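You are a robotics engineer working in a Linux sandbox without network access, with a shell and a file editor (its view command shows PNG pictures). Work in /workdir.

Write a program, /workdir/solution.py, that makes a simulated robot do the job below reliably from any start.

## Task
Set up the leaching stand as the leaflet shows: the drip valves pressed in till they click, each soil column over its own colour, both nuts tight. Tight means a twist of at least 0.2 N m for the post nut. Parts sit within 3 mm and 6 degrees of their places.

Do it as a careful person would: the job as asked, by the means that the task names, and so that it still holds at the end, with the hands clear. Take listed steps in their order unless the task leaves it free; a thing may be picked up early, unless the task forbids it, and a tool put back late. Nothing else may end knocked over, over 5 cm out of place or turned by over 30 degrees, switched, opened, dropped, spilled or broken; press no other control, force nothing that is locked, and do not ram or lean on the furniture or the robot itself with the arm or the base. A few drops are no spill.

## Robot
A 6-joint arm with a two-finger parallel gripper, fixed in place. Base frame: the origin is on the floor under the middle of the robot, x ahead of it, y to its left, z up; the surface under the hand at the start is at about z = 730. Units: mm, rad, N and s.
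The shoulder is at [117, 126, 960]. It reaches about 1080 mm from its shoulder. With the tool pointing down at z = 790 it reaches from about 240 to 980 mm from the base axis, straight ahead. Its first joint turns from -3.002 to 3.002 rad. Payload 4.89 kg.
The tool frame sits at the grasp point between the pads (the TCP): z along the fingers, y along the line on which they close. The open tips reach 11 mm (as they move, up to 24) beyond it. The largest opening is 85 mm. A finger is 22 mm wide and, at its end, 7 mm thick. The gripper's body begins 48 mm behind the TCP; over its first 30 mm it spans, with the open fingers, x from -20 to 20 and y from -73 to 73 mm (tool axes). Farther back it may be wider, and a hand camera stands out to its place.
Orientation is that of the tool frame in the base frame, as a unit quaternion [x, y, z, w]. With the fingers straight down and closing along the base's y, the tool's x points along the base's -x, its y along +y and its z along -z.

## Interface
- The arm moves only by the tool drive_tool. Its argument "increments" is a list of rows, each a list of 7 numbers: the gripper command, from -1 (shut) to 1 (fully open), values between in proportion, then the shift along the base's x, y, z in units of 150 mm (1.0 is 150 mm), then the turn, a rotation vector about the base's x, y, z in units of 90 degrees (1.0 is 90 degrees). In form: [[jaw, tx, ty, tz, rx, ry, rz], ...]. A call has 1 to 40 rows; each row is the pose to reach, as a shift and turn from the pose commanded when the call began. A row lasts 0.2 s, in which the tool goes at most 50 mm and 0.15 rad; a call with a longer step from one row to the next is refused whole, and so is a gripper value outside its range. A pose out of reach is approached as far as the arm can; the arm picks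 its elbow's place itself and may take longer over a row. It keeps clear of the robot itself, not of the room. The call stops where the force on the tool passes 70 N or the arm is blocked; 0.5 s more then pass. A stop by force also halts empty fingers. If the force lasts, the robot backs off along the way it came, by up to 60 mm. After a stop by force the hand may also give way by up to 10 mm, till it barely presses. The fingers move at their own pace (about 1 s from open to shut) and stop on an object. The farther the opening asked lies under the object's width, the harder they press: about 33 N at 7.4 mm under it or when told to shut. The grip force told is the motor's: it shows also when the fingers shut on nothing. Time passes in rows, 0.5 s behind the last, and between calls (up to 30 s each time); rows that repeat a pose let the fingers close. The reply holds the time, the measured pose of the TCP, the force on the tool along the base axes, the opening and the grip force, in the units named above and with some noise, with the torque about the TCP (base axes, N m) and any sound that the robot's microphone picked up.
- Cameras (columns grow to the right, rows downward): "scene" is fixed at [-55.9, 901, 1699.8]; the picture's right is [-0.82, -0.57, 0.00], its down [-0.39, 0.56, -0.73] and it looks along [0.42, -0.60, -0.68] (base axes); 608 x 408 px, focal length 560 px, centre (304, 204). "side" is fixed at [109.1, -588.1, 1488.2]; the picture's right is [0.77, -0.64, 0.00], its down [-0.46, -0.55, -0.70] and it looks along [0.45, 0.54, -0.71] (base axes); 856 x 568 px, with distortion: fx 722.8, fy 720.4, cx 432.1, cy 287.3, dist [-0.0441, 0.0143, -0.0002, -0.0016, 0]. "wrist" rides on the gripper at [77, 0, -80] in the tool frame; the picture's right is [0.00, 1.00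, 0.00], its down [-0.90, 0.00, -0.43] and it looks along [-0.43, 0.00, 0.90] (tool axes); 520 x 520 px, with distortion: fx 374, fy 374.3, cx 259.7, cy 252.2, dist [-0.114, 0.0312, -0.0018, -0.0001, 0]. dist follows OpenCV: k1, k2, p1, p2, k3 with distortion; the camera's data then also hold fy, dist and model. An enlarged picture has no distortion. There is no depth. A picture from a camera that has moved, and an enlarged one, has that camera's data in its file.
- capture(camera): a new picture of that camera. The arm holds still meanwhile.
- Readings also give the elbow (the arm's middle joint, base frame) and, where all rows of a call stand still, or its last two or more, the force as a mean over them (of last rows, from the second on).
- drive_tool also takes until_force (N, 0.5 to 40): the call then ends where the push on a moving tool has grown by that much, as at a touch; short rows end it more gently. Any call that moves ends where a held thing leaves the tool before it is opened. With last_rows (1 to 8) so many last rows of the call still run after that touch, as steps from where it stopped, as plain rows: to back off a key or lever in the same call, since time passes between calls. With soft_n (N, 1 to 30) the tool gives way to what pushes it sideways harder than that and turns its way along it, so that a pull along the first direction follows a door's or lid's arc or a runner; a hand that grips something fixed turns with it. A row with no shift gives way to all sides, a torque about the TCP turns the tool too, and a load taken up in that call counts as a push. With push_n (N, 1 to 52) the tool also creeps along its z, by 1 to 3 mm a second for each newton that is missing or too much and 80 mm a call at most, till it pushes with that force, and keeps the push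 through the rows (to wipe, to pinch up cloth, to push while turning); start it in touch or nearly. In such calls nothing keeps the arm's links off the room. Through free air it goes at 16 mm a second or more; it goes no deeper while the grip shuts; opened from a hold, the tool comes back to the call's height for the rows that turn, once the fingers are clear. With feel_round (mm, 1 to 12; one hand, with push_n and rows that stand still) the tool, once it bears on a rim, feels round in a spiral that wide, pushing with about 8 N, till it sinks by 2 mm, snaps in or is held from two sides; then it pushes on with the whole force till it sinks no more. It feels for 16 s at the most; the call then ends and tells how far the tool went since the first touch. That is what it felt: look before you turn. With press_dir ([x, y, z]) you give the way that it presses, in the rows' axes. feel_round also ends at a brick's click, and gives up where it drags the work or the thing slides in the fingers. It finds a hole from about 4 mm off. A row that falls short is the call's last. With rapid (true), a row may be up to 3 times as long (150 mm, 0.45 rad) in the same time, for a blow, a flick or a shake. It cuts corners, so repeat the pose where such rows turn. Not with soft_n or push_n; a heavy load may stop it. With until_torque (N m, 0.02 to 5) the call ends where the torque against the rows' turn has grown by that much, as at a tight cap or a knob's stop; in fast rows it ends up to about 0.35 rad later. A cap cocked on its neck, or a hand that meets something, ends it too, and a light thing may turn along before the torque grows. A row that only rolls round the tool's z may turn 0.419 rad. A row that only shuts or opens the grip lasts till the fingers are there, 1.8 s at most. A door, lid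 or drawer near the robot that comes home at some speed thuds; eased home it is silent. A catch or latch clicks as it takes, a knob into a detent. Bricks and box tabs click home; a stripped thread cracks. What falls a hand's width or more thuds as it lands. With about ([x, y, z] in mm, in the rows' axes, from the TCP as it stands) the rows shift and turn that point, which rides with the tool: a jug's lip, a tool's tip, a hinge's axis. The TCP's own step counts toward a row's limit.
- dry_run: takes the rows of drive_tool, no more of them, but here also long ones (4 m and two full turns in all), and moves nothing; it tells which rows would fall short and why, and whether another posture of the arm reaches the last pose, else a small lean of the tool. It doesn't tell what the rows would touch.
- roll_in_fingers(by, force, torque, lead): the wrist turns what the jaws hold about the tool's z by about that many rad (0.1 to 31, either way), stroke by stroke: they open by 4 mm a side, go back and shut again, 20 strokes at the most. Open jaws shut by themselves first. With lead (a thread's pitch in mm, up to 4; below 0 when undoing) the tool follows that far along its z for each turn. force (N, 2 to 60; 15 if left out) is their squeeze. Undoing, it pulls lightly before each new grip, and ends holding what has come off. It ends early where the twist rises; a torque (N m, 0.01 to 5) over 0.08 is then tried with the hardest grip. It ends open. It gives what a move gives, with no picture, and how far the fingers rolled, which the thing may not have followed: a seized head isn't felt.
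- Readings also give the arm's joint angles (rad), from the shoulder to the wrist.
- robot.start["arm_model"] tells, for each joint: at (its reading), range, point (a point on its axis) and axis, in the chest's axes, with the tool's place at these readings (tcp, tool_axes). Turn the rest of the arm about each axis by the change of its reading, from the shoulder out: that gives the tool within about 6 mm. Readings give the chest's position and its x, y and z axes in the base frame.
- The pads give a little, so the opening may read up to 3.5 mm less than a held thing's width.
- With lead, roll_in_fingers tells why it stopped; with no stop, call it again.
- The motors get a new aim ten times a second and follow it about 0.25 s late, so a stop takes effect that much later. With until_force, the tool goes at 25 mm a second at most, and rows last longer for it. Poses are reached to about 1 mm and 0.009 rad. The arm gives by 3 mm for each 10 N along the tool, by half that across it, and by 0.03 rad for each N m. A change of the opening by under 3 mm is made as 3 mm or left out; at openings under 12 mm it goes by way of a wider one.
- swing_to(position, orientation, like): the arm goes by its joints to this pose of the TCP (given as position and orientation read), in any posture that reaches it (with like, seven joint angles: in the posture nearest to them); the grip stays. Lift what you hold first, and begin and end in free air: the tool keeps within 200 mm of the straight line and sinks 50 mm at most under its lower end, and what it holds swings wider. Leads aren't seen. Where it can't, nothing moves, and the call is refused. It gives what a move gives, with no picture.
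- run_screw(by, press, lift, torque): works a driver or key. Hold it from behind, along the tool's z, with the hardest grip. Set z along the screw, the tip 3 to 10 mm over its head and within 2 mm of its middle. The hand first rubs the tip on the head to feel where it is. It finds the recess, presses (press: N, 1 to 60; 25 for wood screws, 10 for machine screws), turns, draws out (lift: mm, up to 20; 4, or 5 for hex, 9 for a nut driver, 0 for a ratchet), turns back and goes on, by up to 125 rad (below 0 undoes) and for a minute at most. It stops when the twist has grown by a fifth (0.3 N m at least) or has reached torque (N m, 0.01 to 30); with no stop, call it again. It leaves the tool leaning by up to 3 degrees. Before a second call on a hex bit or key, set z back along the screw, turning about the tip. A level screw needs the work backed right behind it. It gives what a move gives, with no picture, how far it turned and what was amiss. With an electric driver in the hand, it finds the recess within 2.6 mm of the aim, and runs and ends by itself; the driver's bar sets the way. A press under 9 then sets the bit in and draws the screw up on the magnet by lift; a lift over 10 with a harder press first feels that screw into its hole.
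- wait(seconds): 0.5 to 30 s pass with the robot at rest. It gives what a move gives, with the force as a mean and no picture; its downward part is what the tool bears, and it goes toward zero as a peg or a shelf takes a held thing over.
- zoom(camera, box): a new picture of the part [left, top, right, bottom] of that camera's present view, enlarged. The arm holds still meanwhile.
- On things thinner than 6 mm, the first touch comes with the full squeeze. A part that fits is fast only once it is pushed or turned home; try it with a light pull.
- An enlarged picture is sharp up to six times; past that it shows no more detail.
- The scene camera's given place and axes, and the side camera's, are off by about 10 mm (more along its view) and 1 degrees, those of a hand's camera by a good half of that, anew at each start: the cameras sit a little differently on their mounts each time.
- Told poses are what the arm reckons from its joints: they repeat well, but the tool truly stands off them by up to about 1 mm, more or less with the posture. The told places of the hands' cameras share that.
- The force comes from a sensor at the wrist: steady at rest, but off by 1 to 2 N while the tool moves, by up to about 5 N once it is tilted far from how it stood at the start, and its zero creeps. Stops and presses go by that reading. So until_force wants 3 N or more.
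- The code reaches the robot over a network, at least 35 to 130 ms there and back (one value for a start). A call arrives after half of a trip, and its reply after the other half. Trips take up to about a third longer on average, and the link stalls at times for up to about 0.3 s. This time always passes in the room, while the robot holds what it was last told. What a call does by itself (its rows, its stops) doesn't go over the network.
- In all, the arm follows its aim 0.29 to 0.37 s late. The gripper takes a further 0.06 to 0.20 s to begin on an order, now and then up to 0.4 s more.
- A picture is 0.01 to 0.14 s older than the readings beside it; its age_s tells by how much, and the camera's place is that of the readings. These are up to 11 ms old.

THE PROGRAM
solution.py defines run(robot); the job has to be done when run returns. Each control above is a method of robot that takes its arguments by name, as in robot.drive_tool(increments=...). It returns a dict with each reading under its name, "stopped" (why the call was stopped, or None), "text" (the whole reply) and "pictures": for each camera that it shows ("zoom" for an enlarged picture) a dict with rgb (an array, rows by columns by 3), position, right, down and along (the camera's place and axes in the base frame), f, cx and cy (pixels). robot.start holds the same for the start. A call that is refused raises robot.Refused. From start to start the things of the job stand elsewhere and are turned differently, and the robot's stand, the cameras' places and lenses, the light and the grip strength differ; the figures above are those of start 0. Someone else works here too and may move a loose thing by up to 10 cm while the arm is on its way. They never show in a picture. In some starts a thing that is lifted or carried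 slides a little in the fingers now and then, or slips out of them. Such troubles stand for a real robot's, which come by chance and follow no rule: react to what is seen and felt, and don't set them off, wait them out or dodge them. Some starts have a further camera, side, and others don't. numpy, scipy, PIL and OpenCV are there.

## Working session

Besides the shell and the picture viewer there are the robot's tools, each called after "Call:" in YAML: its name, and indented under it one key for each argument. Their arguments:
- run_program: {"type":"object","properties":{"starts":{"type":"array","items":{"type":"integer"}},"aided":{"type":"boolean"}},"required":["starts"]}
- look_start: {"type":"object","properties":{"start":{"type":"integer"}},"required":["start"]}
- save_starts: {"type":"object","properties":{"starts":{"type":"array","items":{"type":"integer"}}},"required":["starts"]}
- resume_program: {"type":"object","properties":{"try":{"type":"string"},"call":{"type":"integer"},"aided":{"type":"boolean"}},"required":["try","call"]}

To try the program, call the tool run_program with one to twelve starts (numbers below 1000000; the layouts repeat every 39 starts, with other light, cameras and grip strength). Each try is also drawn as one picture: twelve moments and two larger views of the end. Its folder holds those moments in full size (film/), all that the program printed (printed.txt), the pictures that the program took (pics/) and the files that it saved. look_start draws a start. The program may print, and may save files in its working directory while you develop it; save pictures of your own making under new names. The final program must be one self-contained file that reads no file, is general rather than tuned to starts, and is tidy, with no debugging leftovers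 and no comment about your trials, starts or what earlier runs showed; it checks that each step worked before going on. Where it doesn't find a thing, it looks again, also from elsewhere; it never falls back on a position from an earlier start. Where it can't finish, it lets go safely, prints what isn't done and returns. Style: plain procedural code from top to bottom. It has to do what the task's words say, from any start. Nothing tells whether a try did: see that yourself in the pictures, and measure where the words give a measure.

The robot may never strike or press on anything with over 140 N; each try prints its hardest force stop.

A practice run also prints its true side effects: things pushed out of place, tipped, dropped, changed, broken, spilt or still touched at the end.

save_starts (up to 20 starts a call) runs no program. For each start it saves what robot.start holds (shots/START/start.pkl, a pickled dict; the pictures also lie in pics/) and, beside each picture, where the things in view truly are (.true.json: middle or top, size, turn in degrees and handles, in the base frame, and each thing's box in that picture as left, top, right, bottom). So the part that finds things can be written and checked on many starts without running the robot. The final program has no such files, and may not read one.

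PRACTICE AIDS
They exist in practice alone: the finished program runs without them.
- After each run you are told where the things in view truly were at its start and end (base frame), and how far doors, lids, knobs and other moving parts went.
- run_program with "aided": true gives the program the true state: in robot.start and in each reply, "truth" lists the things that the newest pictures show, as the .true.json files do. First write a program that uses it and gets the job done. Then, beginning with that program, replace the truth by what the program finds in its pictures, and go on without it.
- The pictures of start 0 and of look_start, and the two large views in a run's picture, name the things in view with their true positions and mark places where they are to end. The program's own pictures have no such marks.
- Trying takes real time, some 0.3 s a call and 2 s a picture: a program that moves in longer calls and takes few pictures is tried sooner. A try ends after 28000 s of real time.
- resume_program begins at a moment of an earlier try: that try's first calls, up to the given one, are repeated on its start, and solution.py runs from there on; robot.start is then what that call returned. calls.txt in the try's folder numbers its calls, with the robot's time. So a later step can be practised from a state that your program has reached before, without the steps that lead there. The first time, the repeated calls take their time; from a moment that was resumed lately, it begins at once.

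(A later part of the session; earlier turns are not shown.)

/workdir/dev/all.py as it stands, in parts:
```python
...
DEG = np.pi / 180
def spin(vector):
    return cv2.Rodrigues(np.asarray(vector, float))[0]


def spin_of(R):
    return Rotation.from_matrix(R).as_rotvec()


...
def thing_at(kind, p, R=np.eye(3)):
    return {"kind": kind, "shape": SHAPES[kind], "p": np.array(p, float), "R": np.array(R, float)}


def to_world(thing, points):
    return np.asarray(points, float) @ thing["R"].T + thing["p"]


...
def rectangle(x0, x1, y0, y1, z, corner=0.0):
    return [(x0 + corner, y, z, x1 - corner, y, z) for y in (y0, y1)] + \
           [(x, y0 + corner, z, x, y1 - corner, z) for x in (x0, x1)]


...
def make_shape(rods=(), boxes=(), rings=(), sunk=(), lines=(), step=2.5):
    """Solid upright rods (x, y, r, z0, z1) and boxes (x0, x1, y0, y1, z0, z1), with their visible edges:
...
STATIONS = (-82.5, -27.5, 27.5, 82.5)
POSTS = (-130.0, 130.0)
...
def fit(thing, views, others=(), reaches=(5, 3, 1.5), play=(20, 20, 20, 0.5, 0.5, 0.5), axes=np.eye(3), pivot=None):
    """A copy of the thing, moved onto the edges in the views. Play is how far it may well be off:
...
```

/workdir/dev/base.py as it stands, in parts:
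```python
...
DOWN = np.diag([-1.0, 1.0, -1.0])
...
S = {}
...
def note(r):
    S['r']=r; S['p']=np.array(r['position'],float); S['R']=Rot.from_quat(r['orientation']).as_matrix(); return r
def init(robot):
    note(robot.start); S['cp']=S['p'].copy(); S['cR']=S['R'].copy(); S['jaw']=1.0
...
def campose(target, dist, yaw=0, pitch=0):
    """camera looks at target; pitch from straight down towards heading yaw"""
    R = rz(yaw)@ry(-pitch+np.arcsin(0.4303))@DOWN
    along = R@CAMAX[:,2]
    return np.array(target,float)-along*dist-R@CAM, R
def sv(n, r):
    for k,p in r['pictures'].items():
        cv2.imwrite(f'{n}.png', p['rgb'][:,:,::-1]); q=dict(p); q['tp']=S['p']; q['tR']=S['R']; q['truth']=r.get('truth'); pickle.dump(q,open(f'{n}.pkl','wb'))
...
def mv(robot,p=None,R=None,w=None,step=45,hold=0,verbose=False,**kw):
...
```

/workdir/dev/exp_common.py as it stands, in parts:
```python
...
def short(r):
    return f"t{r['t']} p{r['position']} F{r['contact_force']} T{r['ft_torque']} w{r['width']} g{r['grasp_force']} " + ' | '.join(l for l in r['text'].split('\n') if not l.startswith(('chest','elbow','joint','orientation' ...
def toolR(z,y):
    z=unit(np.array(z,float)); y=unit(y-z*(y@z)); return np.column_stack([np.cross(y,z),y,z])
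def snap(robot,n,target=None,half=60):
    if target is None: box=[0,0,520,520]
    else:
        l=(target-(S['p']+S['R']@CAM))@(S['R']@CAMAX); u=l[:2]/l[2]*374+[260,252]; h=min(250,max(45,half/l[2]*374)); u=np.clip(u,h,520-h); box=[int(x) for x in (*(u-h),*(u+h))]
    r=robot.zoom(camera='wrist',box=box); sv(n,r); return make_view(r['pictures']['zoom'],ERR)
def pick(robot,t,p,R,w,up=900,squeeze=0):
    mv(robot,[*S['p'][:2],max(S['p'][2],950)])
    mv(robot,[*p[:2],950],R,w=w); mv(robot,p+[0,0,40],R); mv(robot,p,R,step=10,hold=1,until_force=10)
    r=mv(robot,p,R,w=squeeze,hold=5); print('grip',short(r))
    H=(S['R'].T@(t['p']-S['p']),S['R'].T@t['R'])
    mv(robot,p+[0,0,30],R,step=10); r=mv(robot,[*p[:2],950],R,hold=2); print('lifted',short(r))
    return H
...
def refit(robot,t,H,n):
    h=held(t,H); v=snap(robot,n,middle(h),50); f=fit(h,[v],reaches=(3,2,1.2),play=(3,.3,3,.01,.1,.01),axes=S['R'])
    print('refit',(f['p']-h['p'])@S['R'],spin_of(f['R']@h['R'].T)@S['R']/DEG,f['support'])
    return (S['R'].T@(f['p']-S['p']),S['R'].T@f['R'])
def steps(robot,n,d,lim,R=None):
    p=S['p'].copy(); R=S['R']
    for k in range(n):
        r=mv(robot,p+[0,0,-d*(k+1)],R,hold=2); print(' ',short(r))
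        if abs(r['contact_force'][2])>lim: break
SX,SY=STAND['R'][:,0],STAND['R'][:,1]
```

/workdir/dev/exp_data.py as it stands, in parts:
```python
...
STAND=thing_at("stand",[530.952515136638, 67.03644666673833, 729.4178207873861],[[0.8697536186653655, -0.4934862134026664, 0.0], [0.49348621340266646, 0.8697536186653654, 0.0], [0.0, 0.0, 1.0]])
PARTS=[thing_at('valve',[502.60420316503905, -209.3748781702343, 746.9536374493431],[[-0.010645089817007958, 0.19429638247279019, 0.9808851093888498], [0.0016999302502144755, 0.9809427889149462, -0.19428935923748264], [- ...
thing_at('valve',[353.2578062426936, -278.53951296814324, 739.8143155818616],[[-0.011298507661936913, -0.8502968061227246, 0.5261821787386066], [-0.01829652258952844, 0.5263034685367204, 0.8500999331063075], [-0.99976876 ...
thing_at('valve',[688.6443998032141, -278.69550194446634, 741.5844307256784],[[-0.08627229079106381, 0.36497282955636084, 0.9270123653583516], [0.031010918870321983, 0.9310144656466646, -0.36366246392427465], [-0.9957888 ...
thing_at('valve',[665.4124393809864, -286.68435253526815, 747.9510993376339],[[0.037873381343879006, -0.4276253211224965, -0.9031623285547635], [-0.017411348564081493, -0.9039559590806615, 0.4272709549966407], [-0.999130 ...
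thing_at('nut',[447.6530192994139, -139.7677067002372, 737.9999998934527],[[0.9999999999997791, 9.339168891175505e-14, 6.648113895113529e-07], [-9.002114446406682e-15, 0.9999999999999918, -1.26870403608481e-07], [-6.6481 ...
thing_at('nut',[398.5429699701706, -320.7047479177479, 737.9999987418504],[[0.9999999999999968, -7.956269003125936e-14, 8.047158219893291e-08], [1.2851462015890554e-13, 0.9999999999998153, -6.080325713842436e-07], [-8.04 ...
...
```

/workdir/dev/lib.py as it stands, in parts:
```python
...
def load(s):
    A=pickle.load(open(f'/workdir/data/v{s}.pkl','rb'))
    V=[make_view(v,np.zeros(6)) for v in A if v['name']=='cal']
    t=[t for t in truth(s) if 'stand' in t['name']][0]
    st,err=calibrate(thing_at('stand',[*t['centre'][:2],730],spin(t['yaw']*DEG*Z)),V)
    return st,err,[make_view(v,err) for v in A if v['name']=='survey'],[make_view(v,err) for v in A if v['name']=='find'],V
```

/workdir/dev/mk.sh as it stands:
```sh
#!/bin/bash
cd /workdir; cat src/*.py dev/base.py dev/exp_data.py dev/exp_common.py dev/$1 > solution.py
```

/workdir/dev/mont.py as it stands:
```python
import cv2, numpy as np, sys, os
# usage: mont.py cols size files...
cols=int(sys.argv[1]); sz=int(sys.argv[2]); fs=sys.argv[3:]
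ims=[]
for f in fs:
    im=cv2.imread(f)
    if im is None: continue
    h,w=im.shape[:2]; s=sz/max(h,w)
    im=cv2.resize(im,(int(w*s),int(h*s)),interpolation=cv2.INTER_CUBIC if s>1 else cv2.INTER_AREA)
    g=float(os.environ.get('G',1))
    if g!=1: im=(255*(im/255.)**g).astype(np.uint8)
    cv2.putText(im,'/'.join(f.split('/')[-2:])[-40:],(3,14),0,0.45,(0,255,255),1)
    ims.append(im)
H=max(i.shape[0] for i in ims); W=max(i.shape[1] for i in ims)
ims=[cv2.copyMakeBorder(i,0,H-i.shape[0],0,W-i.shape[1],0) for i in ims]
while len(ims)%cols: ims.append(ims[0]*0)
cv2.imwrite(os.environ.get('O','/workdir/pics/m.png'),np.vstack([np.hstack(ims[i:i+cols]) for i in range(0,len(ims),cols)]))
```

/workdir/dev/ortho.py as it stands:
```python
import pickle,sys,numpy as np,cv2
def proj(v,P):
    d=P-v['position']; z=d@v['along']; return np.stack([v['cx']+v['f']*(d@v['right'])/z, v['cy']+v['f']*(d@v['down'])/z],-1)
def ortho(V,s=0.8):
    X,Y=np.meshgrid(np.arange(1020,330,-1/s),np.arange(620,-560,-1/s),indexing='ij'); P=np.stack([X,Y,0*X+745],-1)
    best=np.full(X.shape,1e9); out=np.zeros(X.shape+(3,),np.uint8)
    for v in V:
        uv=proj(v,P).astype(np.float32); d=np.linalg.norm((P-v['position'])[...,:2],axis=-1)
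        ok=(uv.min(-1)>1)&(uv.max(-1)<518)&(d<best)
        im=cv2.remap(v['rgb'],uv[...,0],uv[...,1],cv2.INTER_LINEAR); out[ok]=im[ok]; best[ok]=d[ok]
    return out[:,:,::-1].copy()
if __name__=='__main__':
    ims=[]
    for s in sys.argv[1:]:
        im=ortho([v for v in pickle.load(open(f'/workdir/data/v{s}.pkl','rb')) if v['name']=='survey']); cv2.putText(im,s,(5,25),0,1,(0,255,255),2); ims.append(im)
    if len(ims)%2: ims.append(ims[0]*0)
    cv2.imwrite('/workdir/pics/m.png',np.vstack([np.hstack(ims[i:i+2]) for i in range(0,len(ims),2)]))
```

View /workdir/pics/m.png

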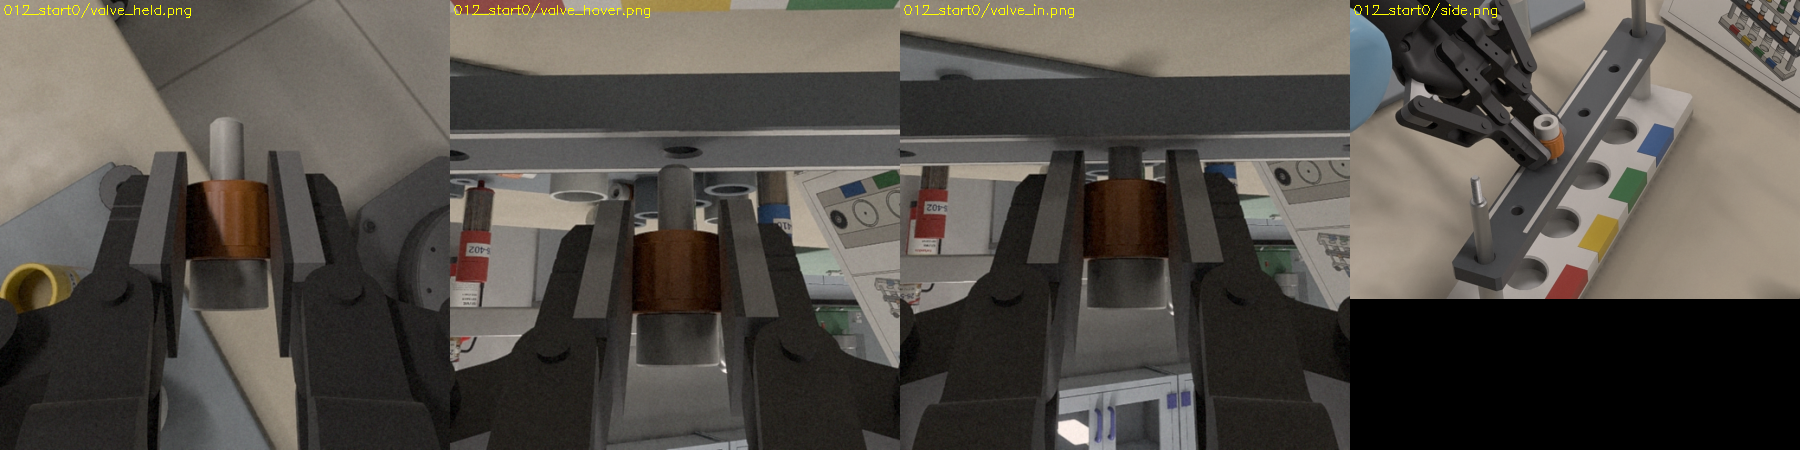

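```bash
cd /workdir/dev; tail -3 ../runs/012_start0/calls.txt; cat > e4.py <<'EOF'
def run(robot):
    init(robot); S['jaw']=-1.0
    R=S['R']; p=S['p'].copy()
    mv(robot,p+[0,0,1],R); r=mv(robot,p+[0,0,1],R,w=36,hold=3); print(short(r)); g=to_world(STAND,[STATIONS[1],0,68])
    snap(robot,'valve_free',g+[0,0,30],50)
    mv(robot,p-R[:,2]*50,R); mv(robot,[*S['p'][:2],950],R)
    R=toolR(-Z,SX); mv(robot,[*g[:2],950],R,w=0); mv(robot,g+[0,0,42+24+10],R,hold=2)
    v=snap(robot,'valve_pre',g+[0,0,30],50); f=fit(thing_at('valve',g+[0,0,3]),[v],play=(.1,.1,10,.001,.001,.001)); print('pre',f['p']-g,f['support'])
    steps(robot,18,1.5,40); mv(robot,g+[0,0,42+24+14],R,hold=2)
    v=snap(robot,'valve_post',g+[0,0,30],50); f=fit(thing_at('valve',g),[v],play=(.1,.1,10,.001,.001,.001)); print('post',f['p']-g,f['support'])
    mv(robot,[*g[:2],980],R,w=85)
    b=dict(p=np.array([541,479,745.]),R=spin(2*DEG*Z),shape=make_shape(boxes=[(-145,145,-20,20,0,10)],lines=rectangle(-145,145,-20,20,10,5),sunk=[(x,0,12.3,8.8) for x in STATIONS]+[(x,0,3.3,8.8) for x in POSTS]))
    V=[]
    for yaw in (0,90):
        p,R=campose(b['p'],280,yaw*DEG,10*DEG); mv(robot,p,R,hold=2,w=85); V.append(snap(robot,'bar%d'%yaw,b['p'],160))
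    b=fit(b,V,play=(20,20,.3,.002,.002,.1)); print(b['p'],spin_of(b['R'])/DEG,b['support'])
    H=pick(robot,b,b['p']+[0,0,20],toolR(-Z,b['R'][:,1]),54)
    Rb=STAND['R']; R=Rb@H[1].T; g=to_world(STAND,[0,0,135]); p=g-R@H[0]
    mv(robot,[*p[:2],950],R); mv(robot,p+[0,0,28],R,hold=2); print(p)
    for k in range(3):
        r=mv(robot,p-[0,0,5],R,step=4,until_force=12); print('in',short(r))
    r=mv(robot,w=54,hold=3); mv(robot,[*p[:2],950],R)
    t=PARTS[4]; H=pick(robot,t,t['p']+[0,0,26],DOWN,44); H=refit(robot,t,H,'nut_held')
    g=to_world(STAND,[-130,0,155]); R=DOWN; p=g-R@H[0]; print(H[0],p)
    mv(robot,[*p[:2],950],R); mv(robot,p+[0,0,8],R,hold=2); snap(robot,'nut_hover',g,40)
    steps(robot,10,1.5,10)
    sv('side',robot.zoom(camera='side',box=[280,220,390,330]))
    r=note(robot.roll_in_fingers(by=12,force=15,torque=0.3,lead=1)); print(short(r), r['joint angles'])
    sv('side2',robot.zoom(camera='side',box=[280,220,390,330]))
EOF
./mk.sh e4.py
```

```text
52 78.9 s drive_tool
53 78.9 s zoom
54 79.0 s zoom
```

Call:
resume_program:
  try: "012_start0"
  call: 48

```text
start 0: the program ran to its end; ended at 195 s after 61 calls; force stops 0; side effects: none; picture: runs/013_start0/film.png
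truly, at the start (base frame, mm): leaching stand middle [531.0, 67.0, 807.0], turned 29.0 degrees; collecting vial middle [465.0, 316.0, 765.0], turned 14.0 degrees; collecting vial middle [537.0, 319.0, 765.0], turned 46.0 degrees; collecting vial middle [743.0, 344.0, 745.0], turned 96.0 degrees; collecting vial middle [618.0, 275.0, 765.0], turned -165.0 degrees; valve bar middle [543.0, 409.0, 751.0], turned 2.0 degrees; guide bar middle [541.0, 479.0, 750.0], turned 2.0 degrees; red soil column middle [526.0, -317.0, 779.0], turned 156.0 degrees; reservoir cup middle [447.0, -221.0, 758.0], turned -97.0 degrees; yellow soil column middle [446.0, -286.0, 779.0], turned -135.0 degrees; reservoir cup middle [694.0, -200.0, 758.0], turned 84.0 degrees; green soil column middle [618.0, -144.0, 779.0], turned 90.0 degrees; reservoir cup middle [559.0, -166.0, 758.0], turned 163.0 degrees; blue soil column middle [704.0, -155.0, 772.0], turned 160.0 degrees; reservoir cup middle [671.0, -393.0, 747.0], turned 5.0 degrees; drip valve middle [708.0, -287.0, 741.0], turned 71.0 degrees
truly, at the end (base frame, mm): leaching stand middle [530.0, 66.0, 807.0], turned 29.0 degrees; collecting vial middle [465.0, 316.0, 765.0], turned 14.0 degrees; collecting vial middle [537.0, 319.0, 765.0], turned 46.0 degrees; collecting vial middle [743.0, 344.0, 745.0], turned 96.0 degrees; collecting vial middle [618.0, 275.0, 765.0], turned -165.0 degrees; valve bar middle [530.0, 67.0, 808.0], turned 29.0 degrees; guide bar middle [531.0, 67.0, 870.0], turned 29.0 degrees; red soil column middle [526.0, -317.0, 779.0], turned 156.0 degrees; reservoir cup middle [447.0, -221.0, 758.0], turned -97.0 degrees; yellow soil column middle [446.0, -286.0, 779.0], turned -135.0 degrees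; reservoir cup middle [694.0, -200.0, 758.0], turned 84.0 degrees; green soil column middle [618.0, -144.0, 779.0], turned 90.0 degrees; reservoir cup middle [559.0, -166.0, 758.0], turned 163.0 degrees; blue soil column middle [704.0, -155.0, 772.0], turned 160.0 degrees; reservoir cup middle [671.0, -393.0, 747.0], turned 5.0 degrees; drip valve middle [708.0, -287.0, 741.0], turned 71.0 degrees
39.6, 479.1, 764.4] F[-0.1, -0.1, 2.0] T[0.0, 0.16, 0.04] w40.0 g32.9 mean force: [0.07, 0.34, 0.73]
lifted t114.9 p[541.0, 479.0, 950.2] F[-0.3, 0.3, -1.2] T[-0.03, -0.06, 0.0] w40.0 g32.4 mean force: [-0.5, 0.07, -0.58]
[530.09  66.66 884.39]
in t121.7 p[530.6, 66.7, 884.3] F[-0.2, 0.4, 0.7] T[-0.05, -0.04, -0.01] w40.0 g32.5 stopped in row 9: the force on the tool changed by as much as was asked; the commanded pose now lies on the row's line, as far along as the tool got
in t122.9 p[530.6, 66.8, 884.3] F[-0.2, 1.1, 2.8] T[-0.19, 0.26, -0.09] w40.0 g32.5 stopped in row 2: the force on the tool changed by as much as was asked; the commanded pose now lies on the row's line, as far along as the tool got
in t124.3 p[530.6, 66.7, 884.4] F[0.0, 0.1, 0.4] T[0.03, -0.08, 0.03] w40.0 g32.3 stopped in row 2: the force on the tool changed by as much as was asked; the commanded pose now lies on the row's line, as far along as the tool got
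grip t135.2 p[448.2, -140.2, 764.6] F[0.0, 0.8, -0.1] T[-0.1, 0.0, 0.03] w26.4 g33.1 mean force: [0.11, 0.47, -0.27]
lifted t138.2 p[447.9, -140.2, 950.5] F[-0.3, 0.1, -0.6] T[0.0, -0.07, 0.0] w26.4 g33.0 mean force: [-0.62, 0.72, 0.11]
refit [-0.97 -0.15  2.17] [-0.02  3.09  0.  ] 0.5702086085538381
[-0.48  0.33 28.77] [417.41   2.55 913.19]
  t142.5 p[417.5, 1.5, 920.2] F[-0.1, 0.6, 0.2] T[-0.06, -0.03, 0.01] w26.4 g33.1 mean force: [-0.19, 0.38, 0.03]
  t143.7 p[417.5, 1.6, 918.0] F[-0.3, 0.4, 0.3] T[-0.05, -0.04, 0.0] w26.4 g32.9 mean force: [-0.2, 0.35, 0.27]
  t144.9 p[417.5, 1.7, 915.9] F[-0.5, -0.3, 0.2] T[0.05, -0.07, 0.01] w26.4 g32.3 mean force: [-0.25, -0.02, 0.36]
  t146.2 p[417.5, 1.7, 915.9] F[-0.1, -0.1, 0.3] T[0.03, -0.01, 0.01] w26.4 g33.3 mean force: [-0.3, -0.05, 0.29]
  t147.4 p[417.1, 1.8, 912.8] F[-0.4, -0.1, 0.1] T[0.02, -0.05, 0.0] w26.4 g32.6 mean force: [-0.16, 0.05, 0.05]
  t148.7 p[417.1, 1.8, 912.8] F[-0.1, 0.2, 0.1] T[-0.01, -0.01, 0.0] w26.4 g32.9 mean force: [-0.21, 0.04, 0.15]
  t149.9 p[418.7, 1.5, 911.1] F[0.5, 0.1, 1.8] T[-0.02, -0.02, 0.01] w26.4 g32.6 mean force: [0.22, -0.03, 1.28]
  t151.1 p[418.2, 1.6, 911.1] F[1.0, 0.4, 7.8] T[0.0, -0.08, 0.01] w26.4 g32.8 mean force: [1.2, 0.36, 7.83]
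  t152.4 p[418.2, 1.3, 910.9] F[0.3, 0.9, 15.6] T[0.05, -0.01, 0.01] w26.4 g32.7 mean force: [0.26, 1.01, 15.84]
t194.6 p[417.5, 3.4, 905.8] F[0.0, 0.7, -0.5] T[-0.08, 0.0, 0.01] w39.3 g0.1 mean force: [0.2, 0.53, -0.43] | fingers rolled: 12.008 | strokes: 5 [-0.375, -0.209, 0.0, 2.402, 2.197, 1.569, 2.197]
```

```bash
cd /workdir; r=runs/013_start0; head -18 $r/printed.txt | cut -c1-220; G=0.8 python dev/mont.py 4 420 $r/valve_free.png $r/valve_pre.png $r/valve_post.png $r/nut_held.png $r/nut_hover.png $r/side.png $r/side2.png
```

```text
t76.2 p[496.7, 68.6, 838.7] F[-1.5, 0.7, 0.1] T[-0.02, -0.16, 0.11] w36.0 g0.0 mean force: [-1.75, 0.89, -0.05]
pre [0.02 0.02 6.36] 0.5674075640749882
  t83.0 p[506.7, 53.8, 872.8] F[-0.1, -0.4, 2.8] T[0.0, -0.1, 0.01] w0.0 g22.4 mean force: [0.05, 0.0, 2.5]
  t84.2 p[507.1, 53.4, 870.4] F[-0.1, -0.5, 4.4] T[-0.05, -0.02, 0.01] w0.0 g23.4 mean force: [-0.07, -0.36, 4.52]
  t85.5 p[506.7, 53.3, 869.9] F[0.4, -0.2, 8.2] T[-0.04, -0.04, 0.01] w0.0 g23.2 mean force: [0.5, -0.16, 8.21]
  t86.7 p[507.0, 54.0, 869.4] F[0.4, -2.2, 13.1] T[-0.09, -0.07, 0.01] w0.0 g23.1 mean force: [0.48, -1.97, 13.05]
  t88.0 p[507.3, 53.4, 868.1] F[0.0, -2.1, 21.6] T[-0.15, 0.01, 0.03] w0.0 g23.0 mean force: [0.07, -2.17, 21.43]
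  t89.2 p[507.0, 53.4, 864.0] F[1.5, -4.4, 21.6] T[-0.22, -0.1, 0.03] w0.0 g23.4 mean force: [1.44, -4.11, 21.41] | heard: snap
  t90.4 p[507.1, 53.5, 864.0] F[1.6, -5.2, 24.3] T[-0.33, -0.17, 0.01] w0.0 g23.2 mean force: [1.19, -4.37, 24.73]
  t91.7 p[506.9, 53.4, 863.9] F[1.9, -4.1, 31.6] T[-0.25, -0.19, 0.0] w0.0 g23.1 mean force: [2.19, -3.94, 31.73]
  t92.9 p[506.9, 53.6, 863.9] F[1.2, -5.0, 44.1] T[-0.29, -0.08, 0.01] w0.0 g23.3 mean force: [0.96, -4.96, 43.97]
post [ 0.02  0.01 -3.44] 0.4990058681873203
[540.54 479.04 744.43] [0.04 0.   1.82] 0.7682127437576143
grip t111.7 p[539.6, 479.1, 764.4] F[-0.1, -0.1, 2.0] T[0.0, 0.16, 0.04] w40.0 g32.9 mean force: [0.07, 0.34, 0.73]
lifted t114.9 p[541.0, 479.0, 950.2] F[-0.3, 0.3, -1.2] T[-0.03, -0.06, 0.0] w40.0 g32.4 mean force: [-0.5, 0.07, -0.58]
[530.09  66.66 884.39]
in t121.7 p[530.6, 66.7, 884.3] F[-0.2, 0.4, 0.7] T[-0.05, -0.04, -0.01] w40.0 g32.5 stopped in row 9: the force on the tool changed by as much as was asked; the commanded pose now lies on the row's line, as far along as
in t122.9 p[530.6, 66.8, 884.3] F[-0.2, 1.1, 2.8] T[-0.19, 0.26, -0.09] w40.0 g32.5 stopped in row 2: the force on the tool changed by as much as was asked; the commanded pose now lies on the row's line, as far along as 
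```

View /workdir/pics/m.png

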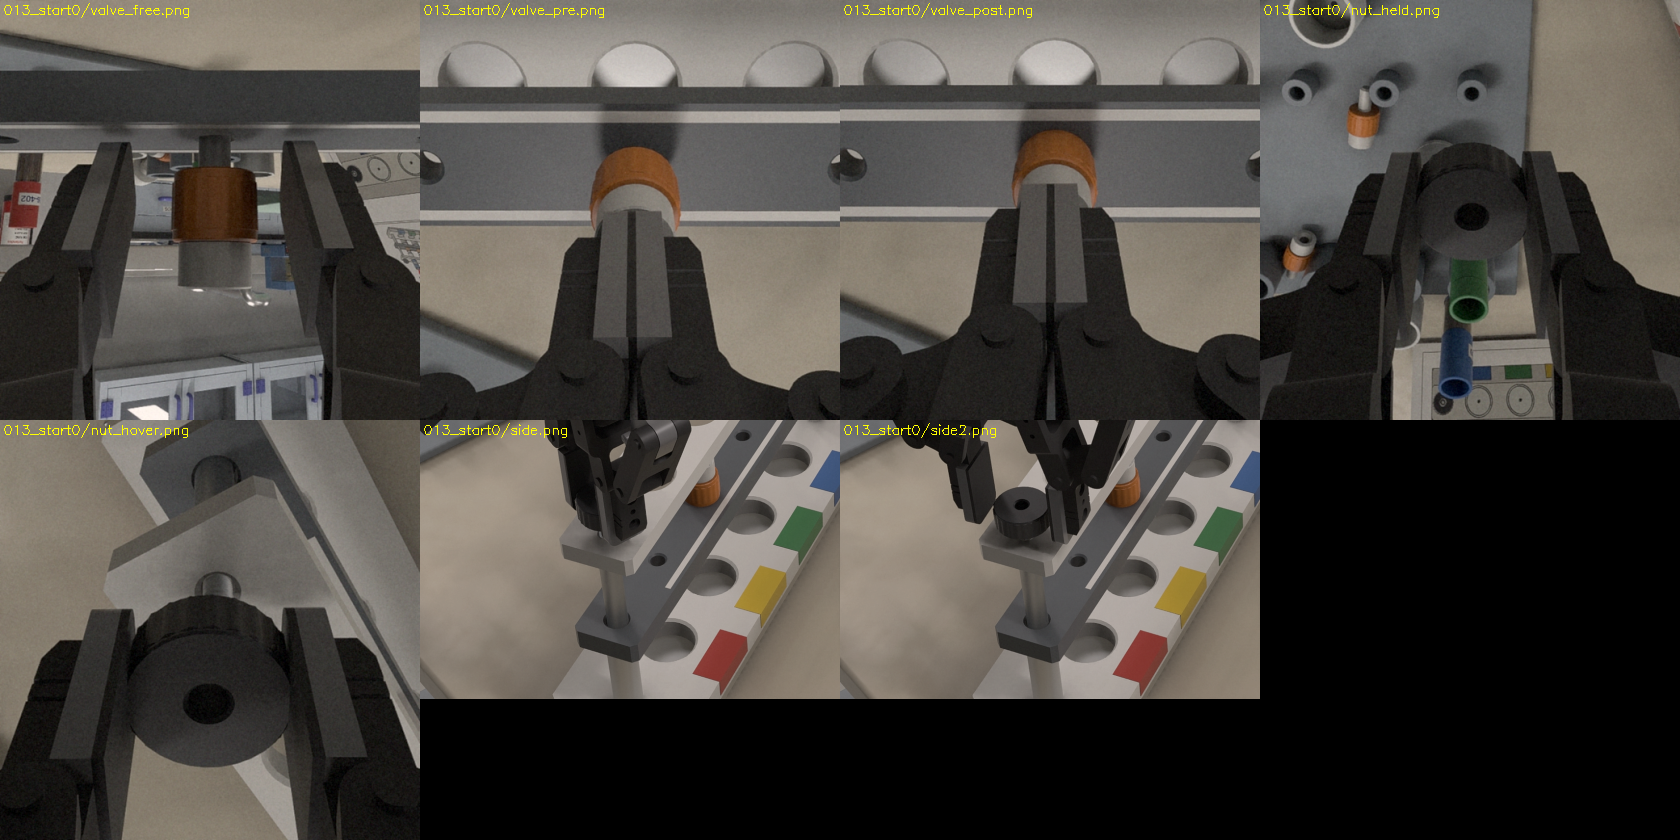

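```bash
cd /workdir/dev; tail -2 ../runs/013_start0/calls.txt; cat > e5.py <<'EOF'
def run(robot):
    init(robot); S['jaw']=0.0
    g=to_world(STAND,[-130,0,145])
    for k in range(4):
        v=snap(robot,'nut%d'%k,g,40); f=fit(thing_at('nut',S['p']-[0,0,25]),[v],play=(1,1,10,.001,.001,.001)); print('nut',f['p']-g,f['support'])
        r=note(robot.roll_in_fingers(by=31,force=15,torque=0.3,lead=1)); print(short(r), r['joint angles'][6],r['stopped'],[k for k in r if k not in robot.start])
    mv(robot,[*S['p'][:2],960])
    t=PARTS[5]; H=pick(robot,t,t['p']+[0,0,27],DOWN,44)
    g=to_world(STAND,[130,0,155]); R=DOWN; p=g-R@H[0]; print(H[0],p)
    mv(robot,[*p[:2],950],R); mv(robot,p+[0,0,8],R,hold=2)
    for k in range(2):
        r=mv(robot,p-[0,0,8],R,step=3,until_force=8); print('in',short(r)[:90])
    for k in range(3):
        r=note(robot.roll_in_fingers(by=31,force=15,torque=0.35,lead=1)); print(short(r), r['joint angles'][6])
    mv(robot,[*S['p'][:2],960])
    for i,z,h in ((15,102,78),(12,175,42)):
        t=PARTS[i]; H=pick(robot,t,t['p']+[0,0,h],spin(Z*1.2)@DOWN,50); H=refit(robot,t,H,'held%d'%i)
        R=toolR(-Z,SY); g=to_world(STAND,[STATIONS[1],0,z]); p=g-R@H[0]
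        mv(robot,[*S['p'][:2],1010]); mv(robot,[*p[:2],1010],R); mv(robot,p+[0,0,50 if i==15 else 20],R,hold=2); snap(robot,'hover%d'%i,g+[0,0,50],60); print(p)
        for k in range(3):
            r=mv(robot,p-[0,0,10],R,step=4,until_force=8); print('in',short(r)[:90])
        mv(robot,w=50,hold=3); mv(robot,[*p[:2],1010],R); mv(robot,[446,-221,1010],R)
    sv('side',robot.zoom(camera='side',box=[260,130,480,350]))
EOF
./mk.sh e5.py
```

```text
108 194.6 s roll_in_fingers
109 194.6 s zoom
```

Call:
resume_program:
  try: "013_start0"
  call: 108

```text
start 0: the program ran to its end; ended at 563 s after 61 calls; force stops 0; side effects: none; picture: runs/014_start0/film.png
truly, at the start (base frame, mm): leaching stand middle [531.0, 67.0, 807.0], turned 29.0 degrees; collecting vial middle [465.0, 316.0, 765.0], turned 14.0 degrees; collecting vial middle [537.0, 319.0, 765.0], turned 46.0 degrees; collecting vial middle [743.0, 344.0, 745.0], turned 96.0 degrees; collecting vial middle [618.0, 275.0, 765.0], turned -165.0 degrees; valve bar middle [543.0, 409.0, 751.0], turned 2.0 degrees; guide bar middle [541.0, 479.0, 750.0], turned 2.0 degrees; red soil column middle [526.0, -317.0, 779.0], turned 156.0 degrees; reservoir cup middle [447.0, -221.0, 758.0], turned -97.0 degrees; yellow soil column middle [446.0, -286.0, 779.0], turned -135.0 degrees; reservoir cup middle [694.0, -200.0, 758.0], turned 84.0 degrees; green soil column middle [618.0, -144.0, 779.0], turned 90.0 degrees; reservoir cup middle [559.0, -166.0, 758.0], turned 163.0 degrees; blue soil column middle [704.0, -155.0, 772.0], turned 160.0 degrees; reservoir cup middle [671.0, -393.0, 747.0], turned 5.0 degrees; drip valve middle [708.0, -287.0, 741.0], turned 71.0 degrees
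truly, at the end (base frame, mm): leaching stand middle [530.0, 67.0, 807.0], turned 29.0 degrees; collecting vial middle [465.0, 316.0, 765.0], turned 14.0 degrees; collecting vial middle [537.0, 319.0, 765.0], turned 46.0 degrees; collecting vial middle [743.0, 344.0, 745.0], turned 96.0 degrees; collecting vial middle [618.0, 275.0, 765.0], turned -165.0 degrees; valve bar middle [530.0, 67.0, 808.0], turned 29.0 degrees; guide bar middle [531.0, 67.0, 870.0], turned 29.0 degrees; red soil column middle [526.0, -317.0, 779.0], turned 156.0 degrees; reservoir cup middle [506.0, 53.0, 925.0], turned -136.0 degrees; yellow soil column middle [507.0, 53.0, 873.0], turned -173.0 degrees; reservoir cup middle [694.0, -200.0, 758.0], turned 84.0 degrees; green soil column middle [618.0, -144.0, 779.0], turned 90.0 degrees; reservoir cup middle [559.0, -166.0, 758.0], turned 163.0 degrees; blue soil column middle [704.0, -155.0, 772.0], turned 160.0 degrees; reservoir cup middle [671.0, -393.0, 747.0], turned 5.0 degrees; drip valve middle [708.0, -287.0, 741.0], turned 71.0 degrees
45
t329.7 p[417.3, 3.5, 902.9] F[-0.1, 0.2, -0.2] T[-0.03, -0.02, 0.01] w39.3 g0.0 mean force: [0.04, 0.37, -0.07] | fingers rolled: 0.0 | strokes: 2 | stopped: the twist at the wrist rose to the torque asked for 1.576 the twist at the wrist rose to the torque asked for []
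grip t341.0 p[398.7, -320.8, 764.9] F[-0.1, 0.4, 0.3] T[-0.06, -0.03, 0.01] w26.0 g32.7 mean force: [-0.27, 0.42, 0.21]
lifted t344.2 p[398.6, -320.3, 950.2] F[-0.1, 0.6, -0.5] T[-0.08, -0.01, 0.02] w26.0 g32.6 mean force: [-0.42, 1.02, 0.07]
[ 0.26  0.1  26.9 ] [644.29 131.09 911.32]
in t351.5 p[644.7, 130.4, 907.2] F[0.2, 0.8, 1.0] T[-0.08, -0.03, 0.04] w26.0 g32.7 stopped i
in t352.8 p[644.7, 130.4, 907.2] F[0.0, 0.7, 0.8] T[-0.09, -0.03, 0.04] w26.0 g33.1 stopped i
t418.8 p[643.7, 130.6, 906.1] F[0.1, 0.4, -0.3] T[-0.04, -0.02, 0.02] w39.3 g0.1 mean force: [-0.17, 0.48, -0.09] | fingers rolled: 18.326 | strokes: 7 2.613
t483.0 p[643.8, 130.8, 904.4] F[-0.1, 0.8, -0.2] T[-0.1, -0.03, 0.01] w39.3 g0.1 mean force: [0.49, 0.77, -0.28] | fingers rolled: 15.708 | strokes: 6 2.616
t506.4 p[643.9, 130.4, 904.7] F[-0.5, 0.4, -0.3] T[-0.04, -0.06, 0.01] w39.6 g0.0 mean force: [-0.28, 0.36, -0.32] | fingers rolled: 1.414 | strokes: 3 | stopped: the twist at the wrist rose to the torque asked for 0.977
grip t517.9 p[446.5, -286.7, 815.5] F[0.0, 0.6, 0.0] T[-0.08, 0.0, 0.01] w23.6 g32.8 mean force: [0.11, 0.63, 0.21]
lifted t520.9 p[446.1, -286.4, 950.5] F[-0.2, 0.8, -0.5] T[-0.1, -0.04, 0.0] w23.6 g33.3 mean force: [-0.45, 0.96, -0.26]
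refit [-2.36 -0.27  2.11] [-0.11 -0.23 -0.  ] 0.7166132639952562
[504.73  52.31 911.02]
in t529.5 p[506.2, 52.7, 909.8] F[0.4, 1.1, 0.8] T[-0.04, -0.1, 0.02] w23.6 g32.3 stopped in 
in t530.6 p[506.2, 52.7, 909.8] F[0.8, 1.0, 0.4] T[-0.04, -0.08, 0.02] w23.6 g32.6 stopped in
in t531.8 p[506.0, 52.7, 909.8] F[-0.1, 0.7, 1.4] T[-0.04, -0.08, 0.02] w23.6 g32.7 stopped i
grip t545.2 p[447.0, -221.8, 780.5] F[-0.3, 0.7, 0.0] T[-0.08, -0.08, 0.01] w36.0 g32.3 mean force: [-0.14, 0.77, 0.01]
lifted t548.3 p[446.9, -221.6, 950.5] F[0.2, 0.6, -0.2] T[-0.08, 0.0, -0.01] w36.0 g32.7 mean force: [-0.34, 0.86, 0.03]
refit [-0.77 -0.02  1.74] [0.08 0.47 0.  ] 0.6336438478083981
[506.33  53.12 948.66]
in t555.2 p[506.6, 53.1, 947.3] F[0.0, 0.9, 0.4] T[-0.12, -0.01, 0.01] w36.0 g32.4 stopped in
in t556.4 p[506.7, 53.1, 947.3] F[0.4, 0.7, 0.4] T[-0.09, -0.01, 0.0] w36.0 g31.7 stopped in 
in t557.5 p[506.7, 53.0, 947.3] F[-0.1, 0.4, 0.2] T[-0.04, -0.08, 0.01] w36.0 g31.8 stopped i
```

```bash
cd /workdir; r=runs/014_start0; head -7 $r/printed.txt | cut -c1-260; G=0.7 python dev/mont.py 4 400 $r/nut0.png $r/nut1.png $r/nut3.png $r/held15.png $r/hover15.png $r/held12.png $r/hover12.png $r/side.png
```

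```text
nut [-2.15 -0.73  1.39] 0.6427669744117902
t257.1 p[417.0, 3.0, 903.8] F[-0.1, 0.7, -0.1] T[-0.09, -0.02, 0.01] w39.3 g0.1 mean force: [0.09, 0.68, -0.02] | fingers rolled: 16.232 | strokes: 6 2.724 None []
nut [-2.23  0.14 -0.59] 0.5709869556229951
t304.9 p[417.3, 3.4, 902.8] F[-0.2, 0.6, 0.3] T[-0.07, -0.05, 0.02] w39.3 g0.1 mean force: [-0.28, 0.39, 0.08] | fingers rolled: 8.308 | strokes: 5 | stopped: the twist at the wrist rose to the torque asked for 1.501 the twist at the wrist rose to the torque a
nut [-1.15 -1.38 -2.67] 0.6599579958822759
t317.3 p[417.3, 3.5, 902.8] F[0.1, 0.6, 0.3] T[-0.08, 0.0, 0.0] w39.3 g0.0 mean force: [-0.1, 0.67, 0.19] | fingers rolled: 0.0 | strokes: 2 | stopped: the twist at the wrist rose to the torque asked for 1.538 the twist at the wrist rose to the torque asked fo
nut [-1.31 -1.43 -2.5 ] 0.6364921172844945
```

View /workdir/pics/m.png

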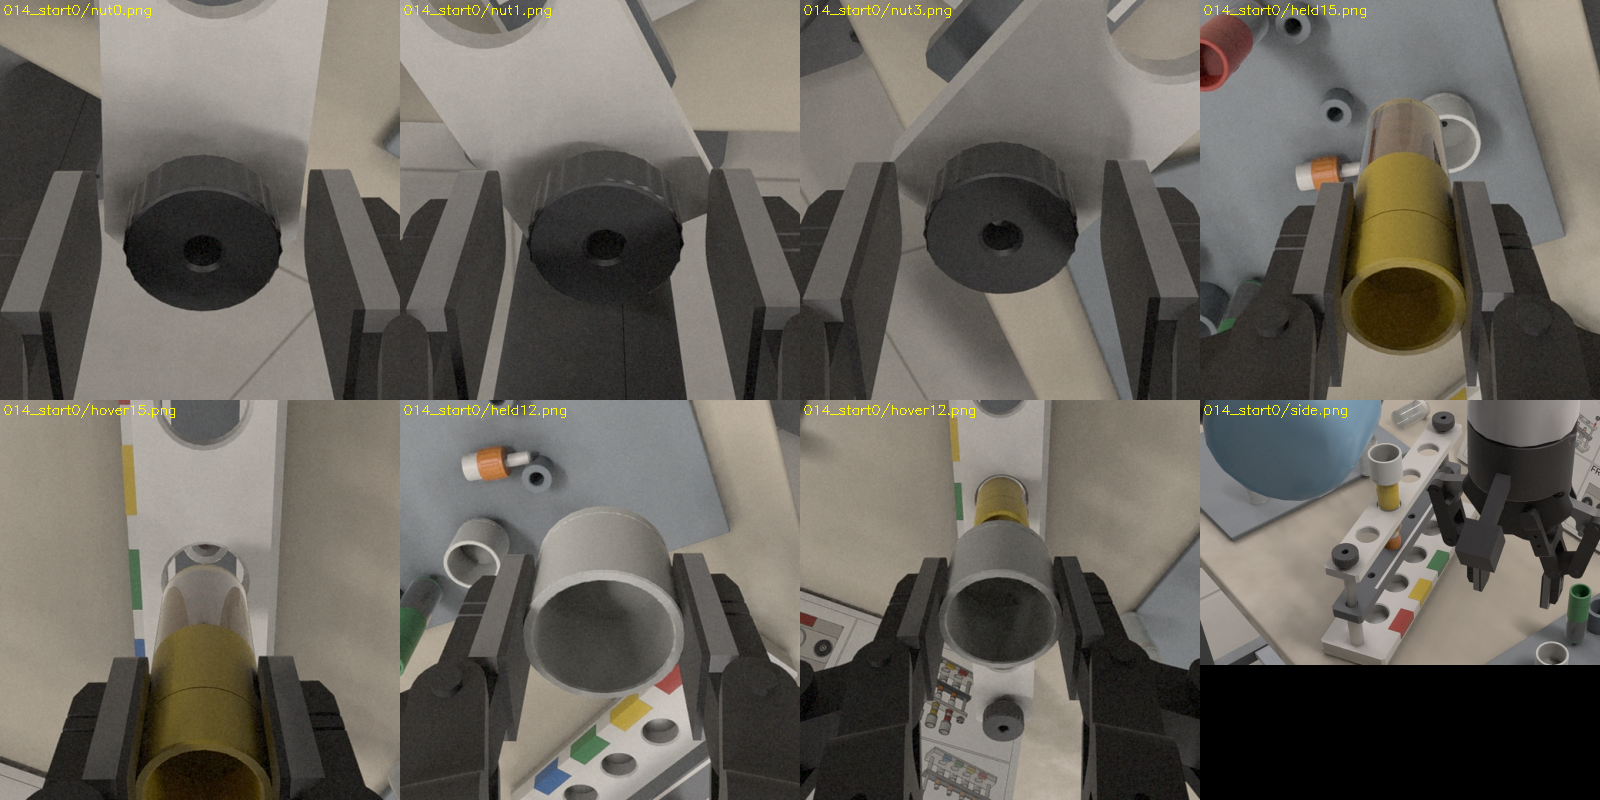

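```bash
cd /workdir
cd dev; python - <<'EOF'
import pickle,cv2,numpy as np
from ortho import ortho
ims=[]
for s in (1,2,3,4,5,7,9,10,12):
    im=ortho([v for v in pickle.load(open(f'/workdir/data/v{s}.pkl','rb')) if v['name']=='survey'],0.56); cv2.putText(im,str(s),(5,25),0,1,(0,255,255),2); ims.append(im)
cv2.imwrite('/workdir/pics/m.png',np.vstack([np.hstack(ims[i:i+3]) for i in range(0,len(ims),3)]))
ims=[]
for s in (13,14,15,16,17,18,19,20,21,23,24,25):
    im=ortho([v for v in pickle.load(open(f'/workdir/data/v{s}.pkl','rb')) if v['name']=='survey'],0.56); cv2.putText(im,str(s),(5,25),0,1,(0,255,255),2); ims.append(im)
cv2.imwrite('/workdir/pics/m2.png',np.vstack([np.hstack(ims[i:i+3]) for i in range(0,len(ims),3)]))
EOF
```

```text
(no output)
```

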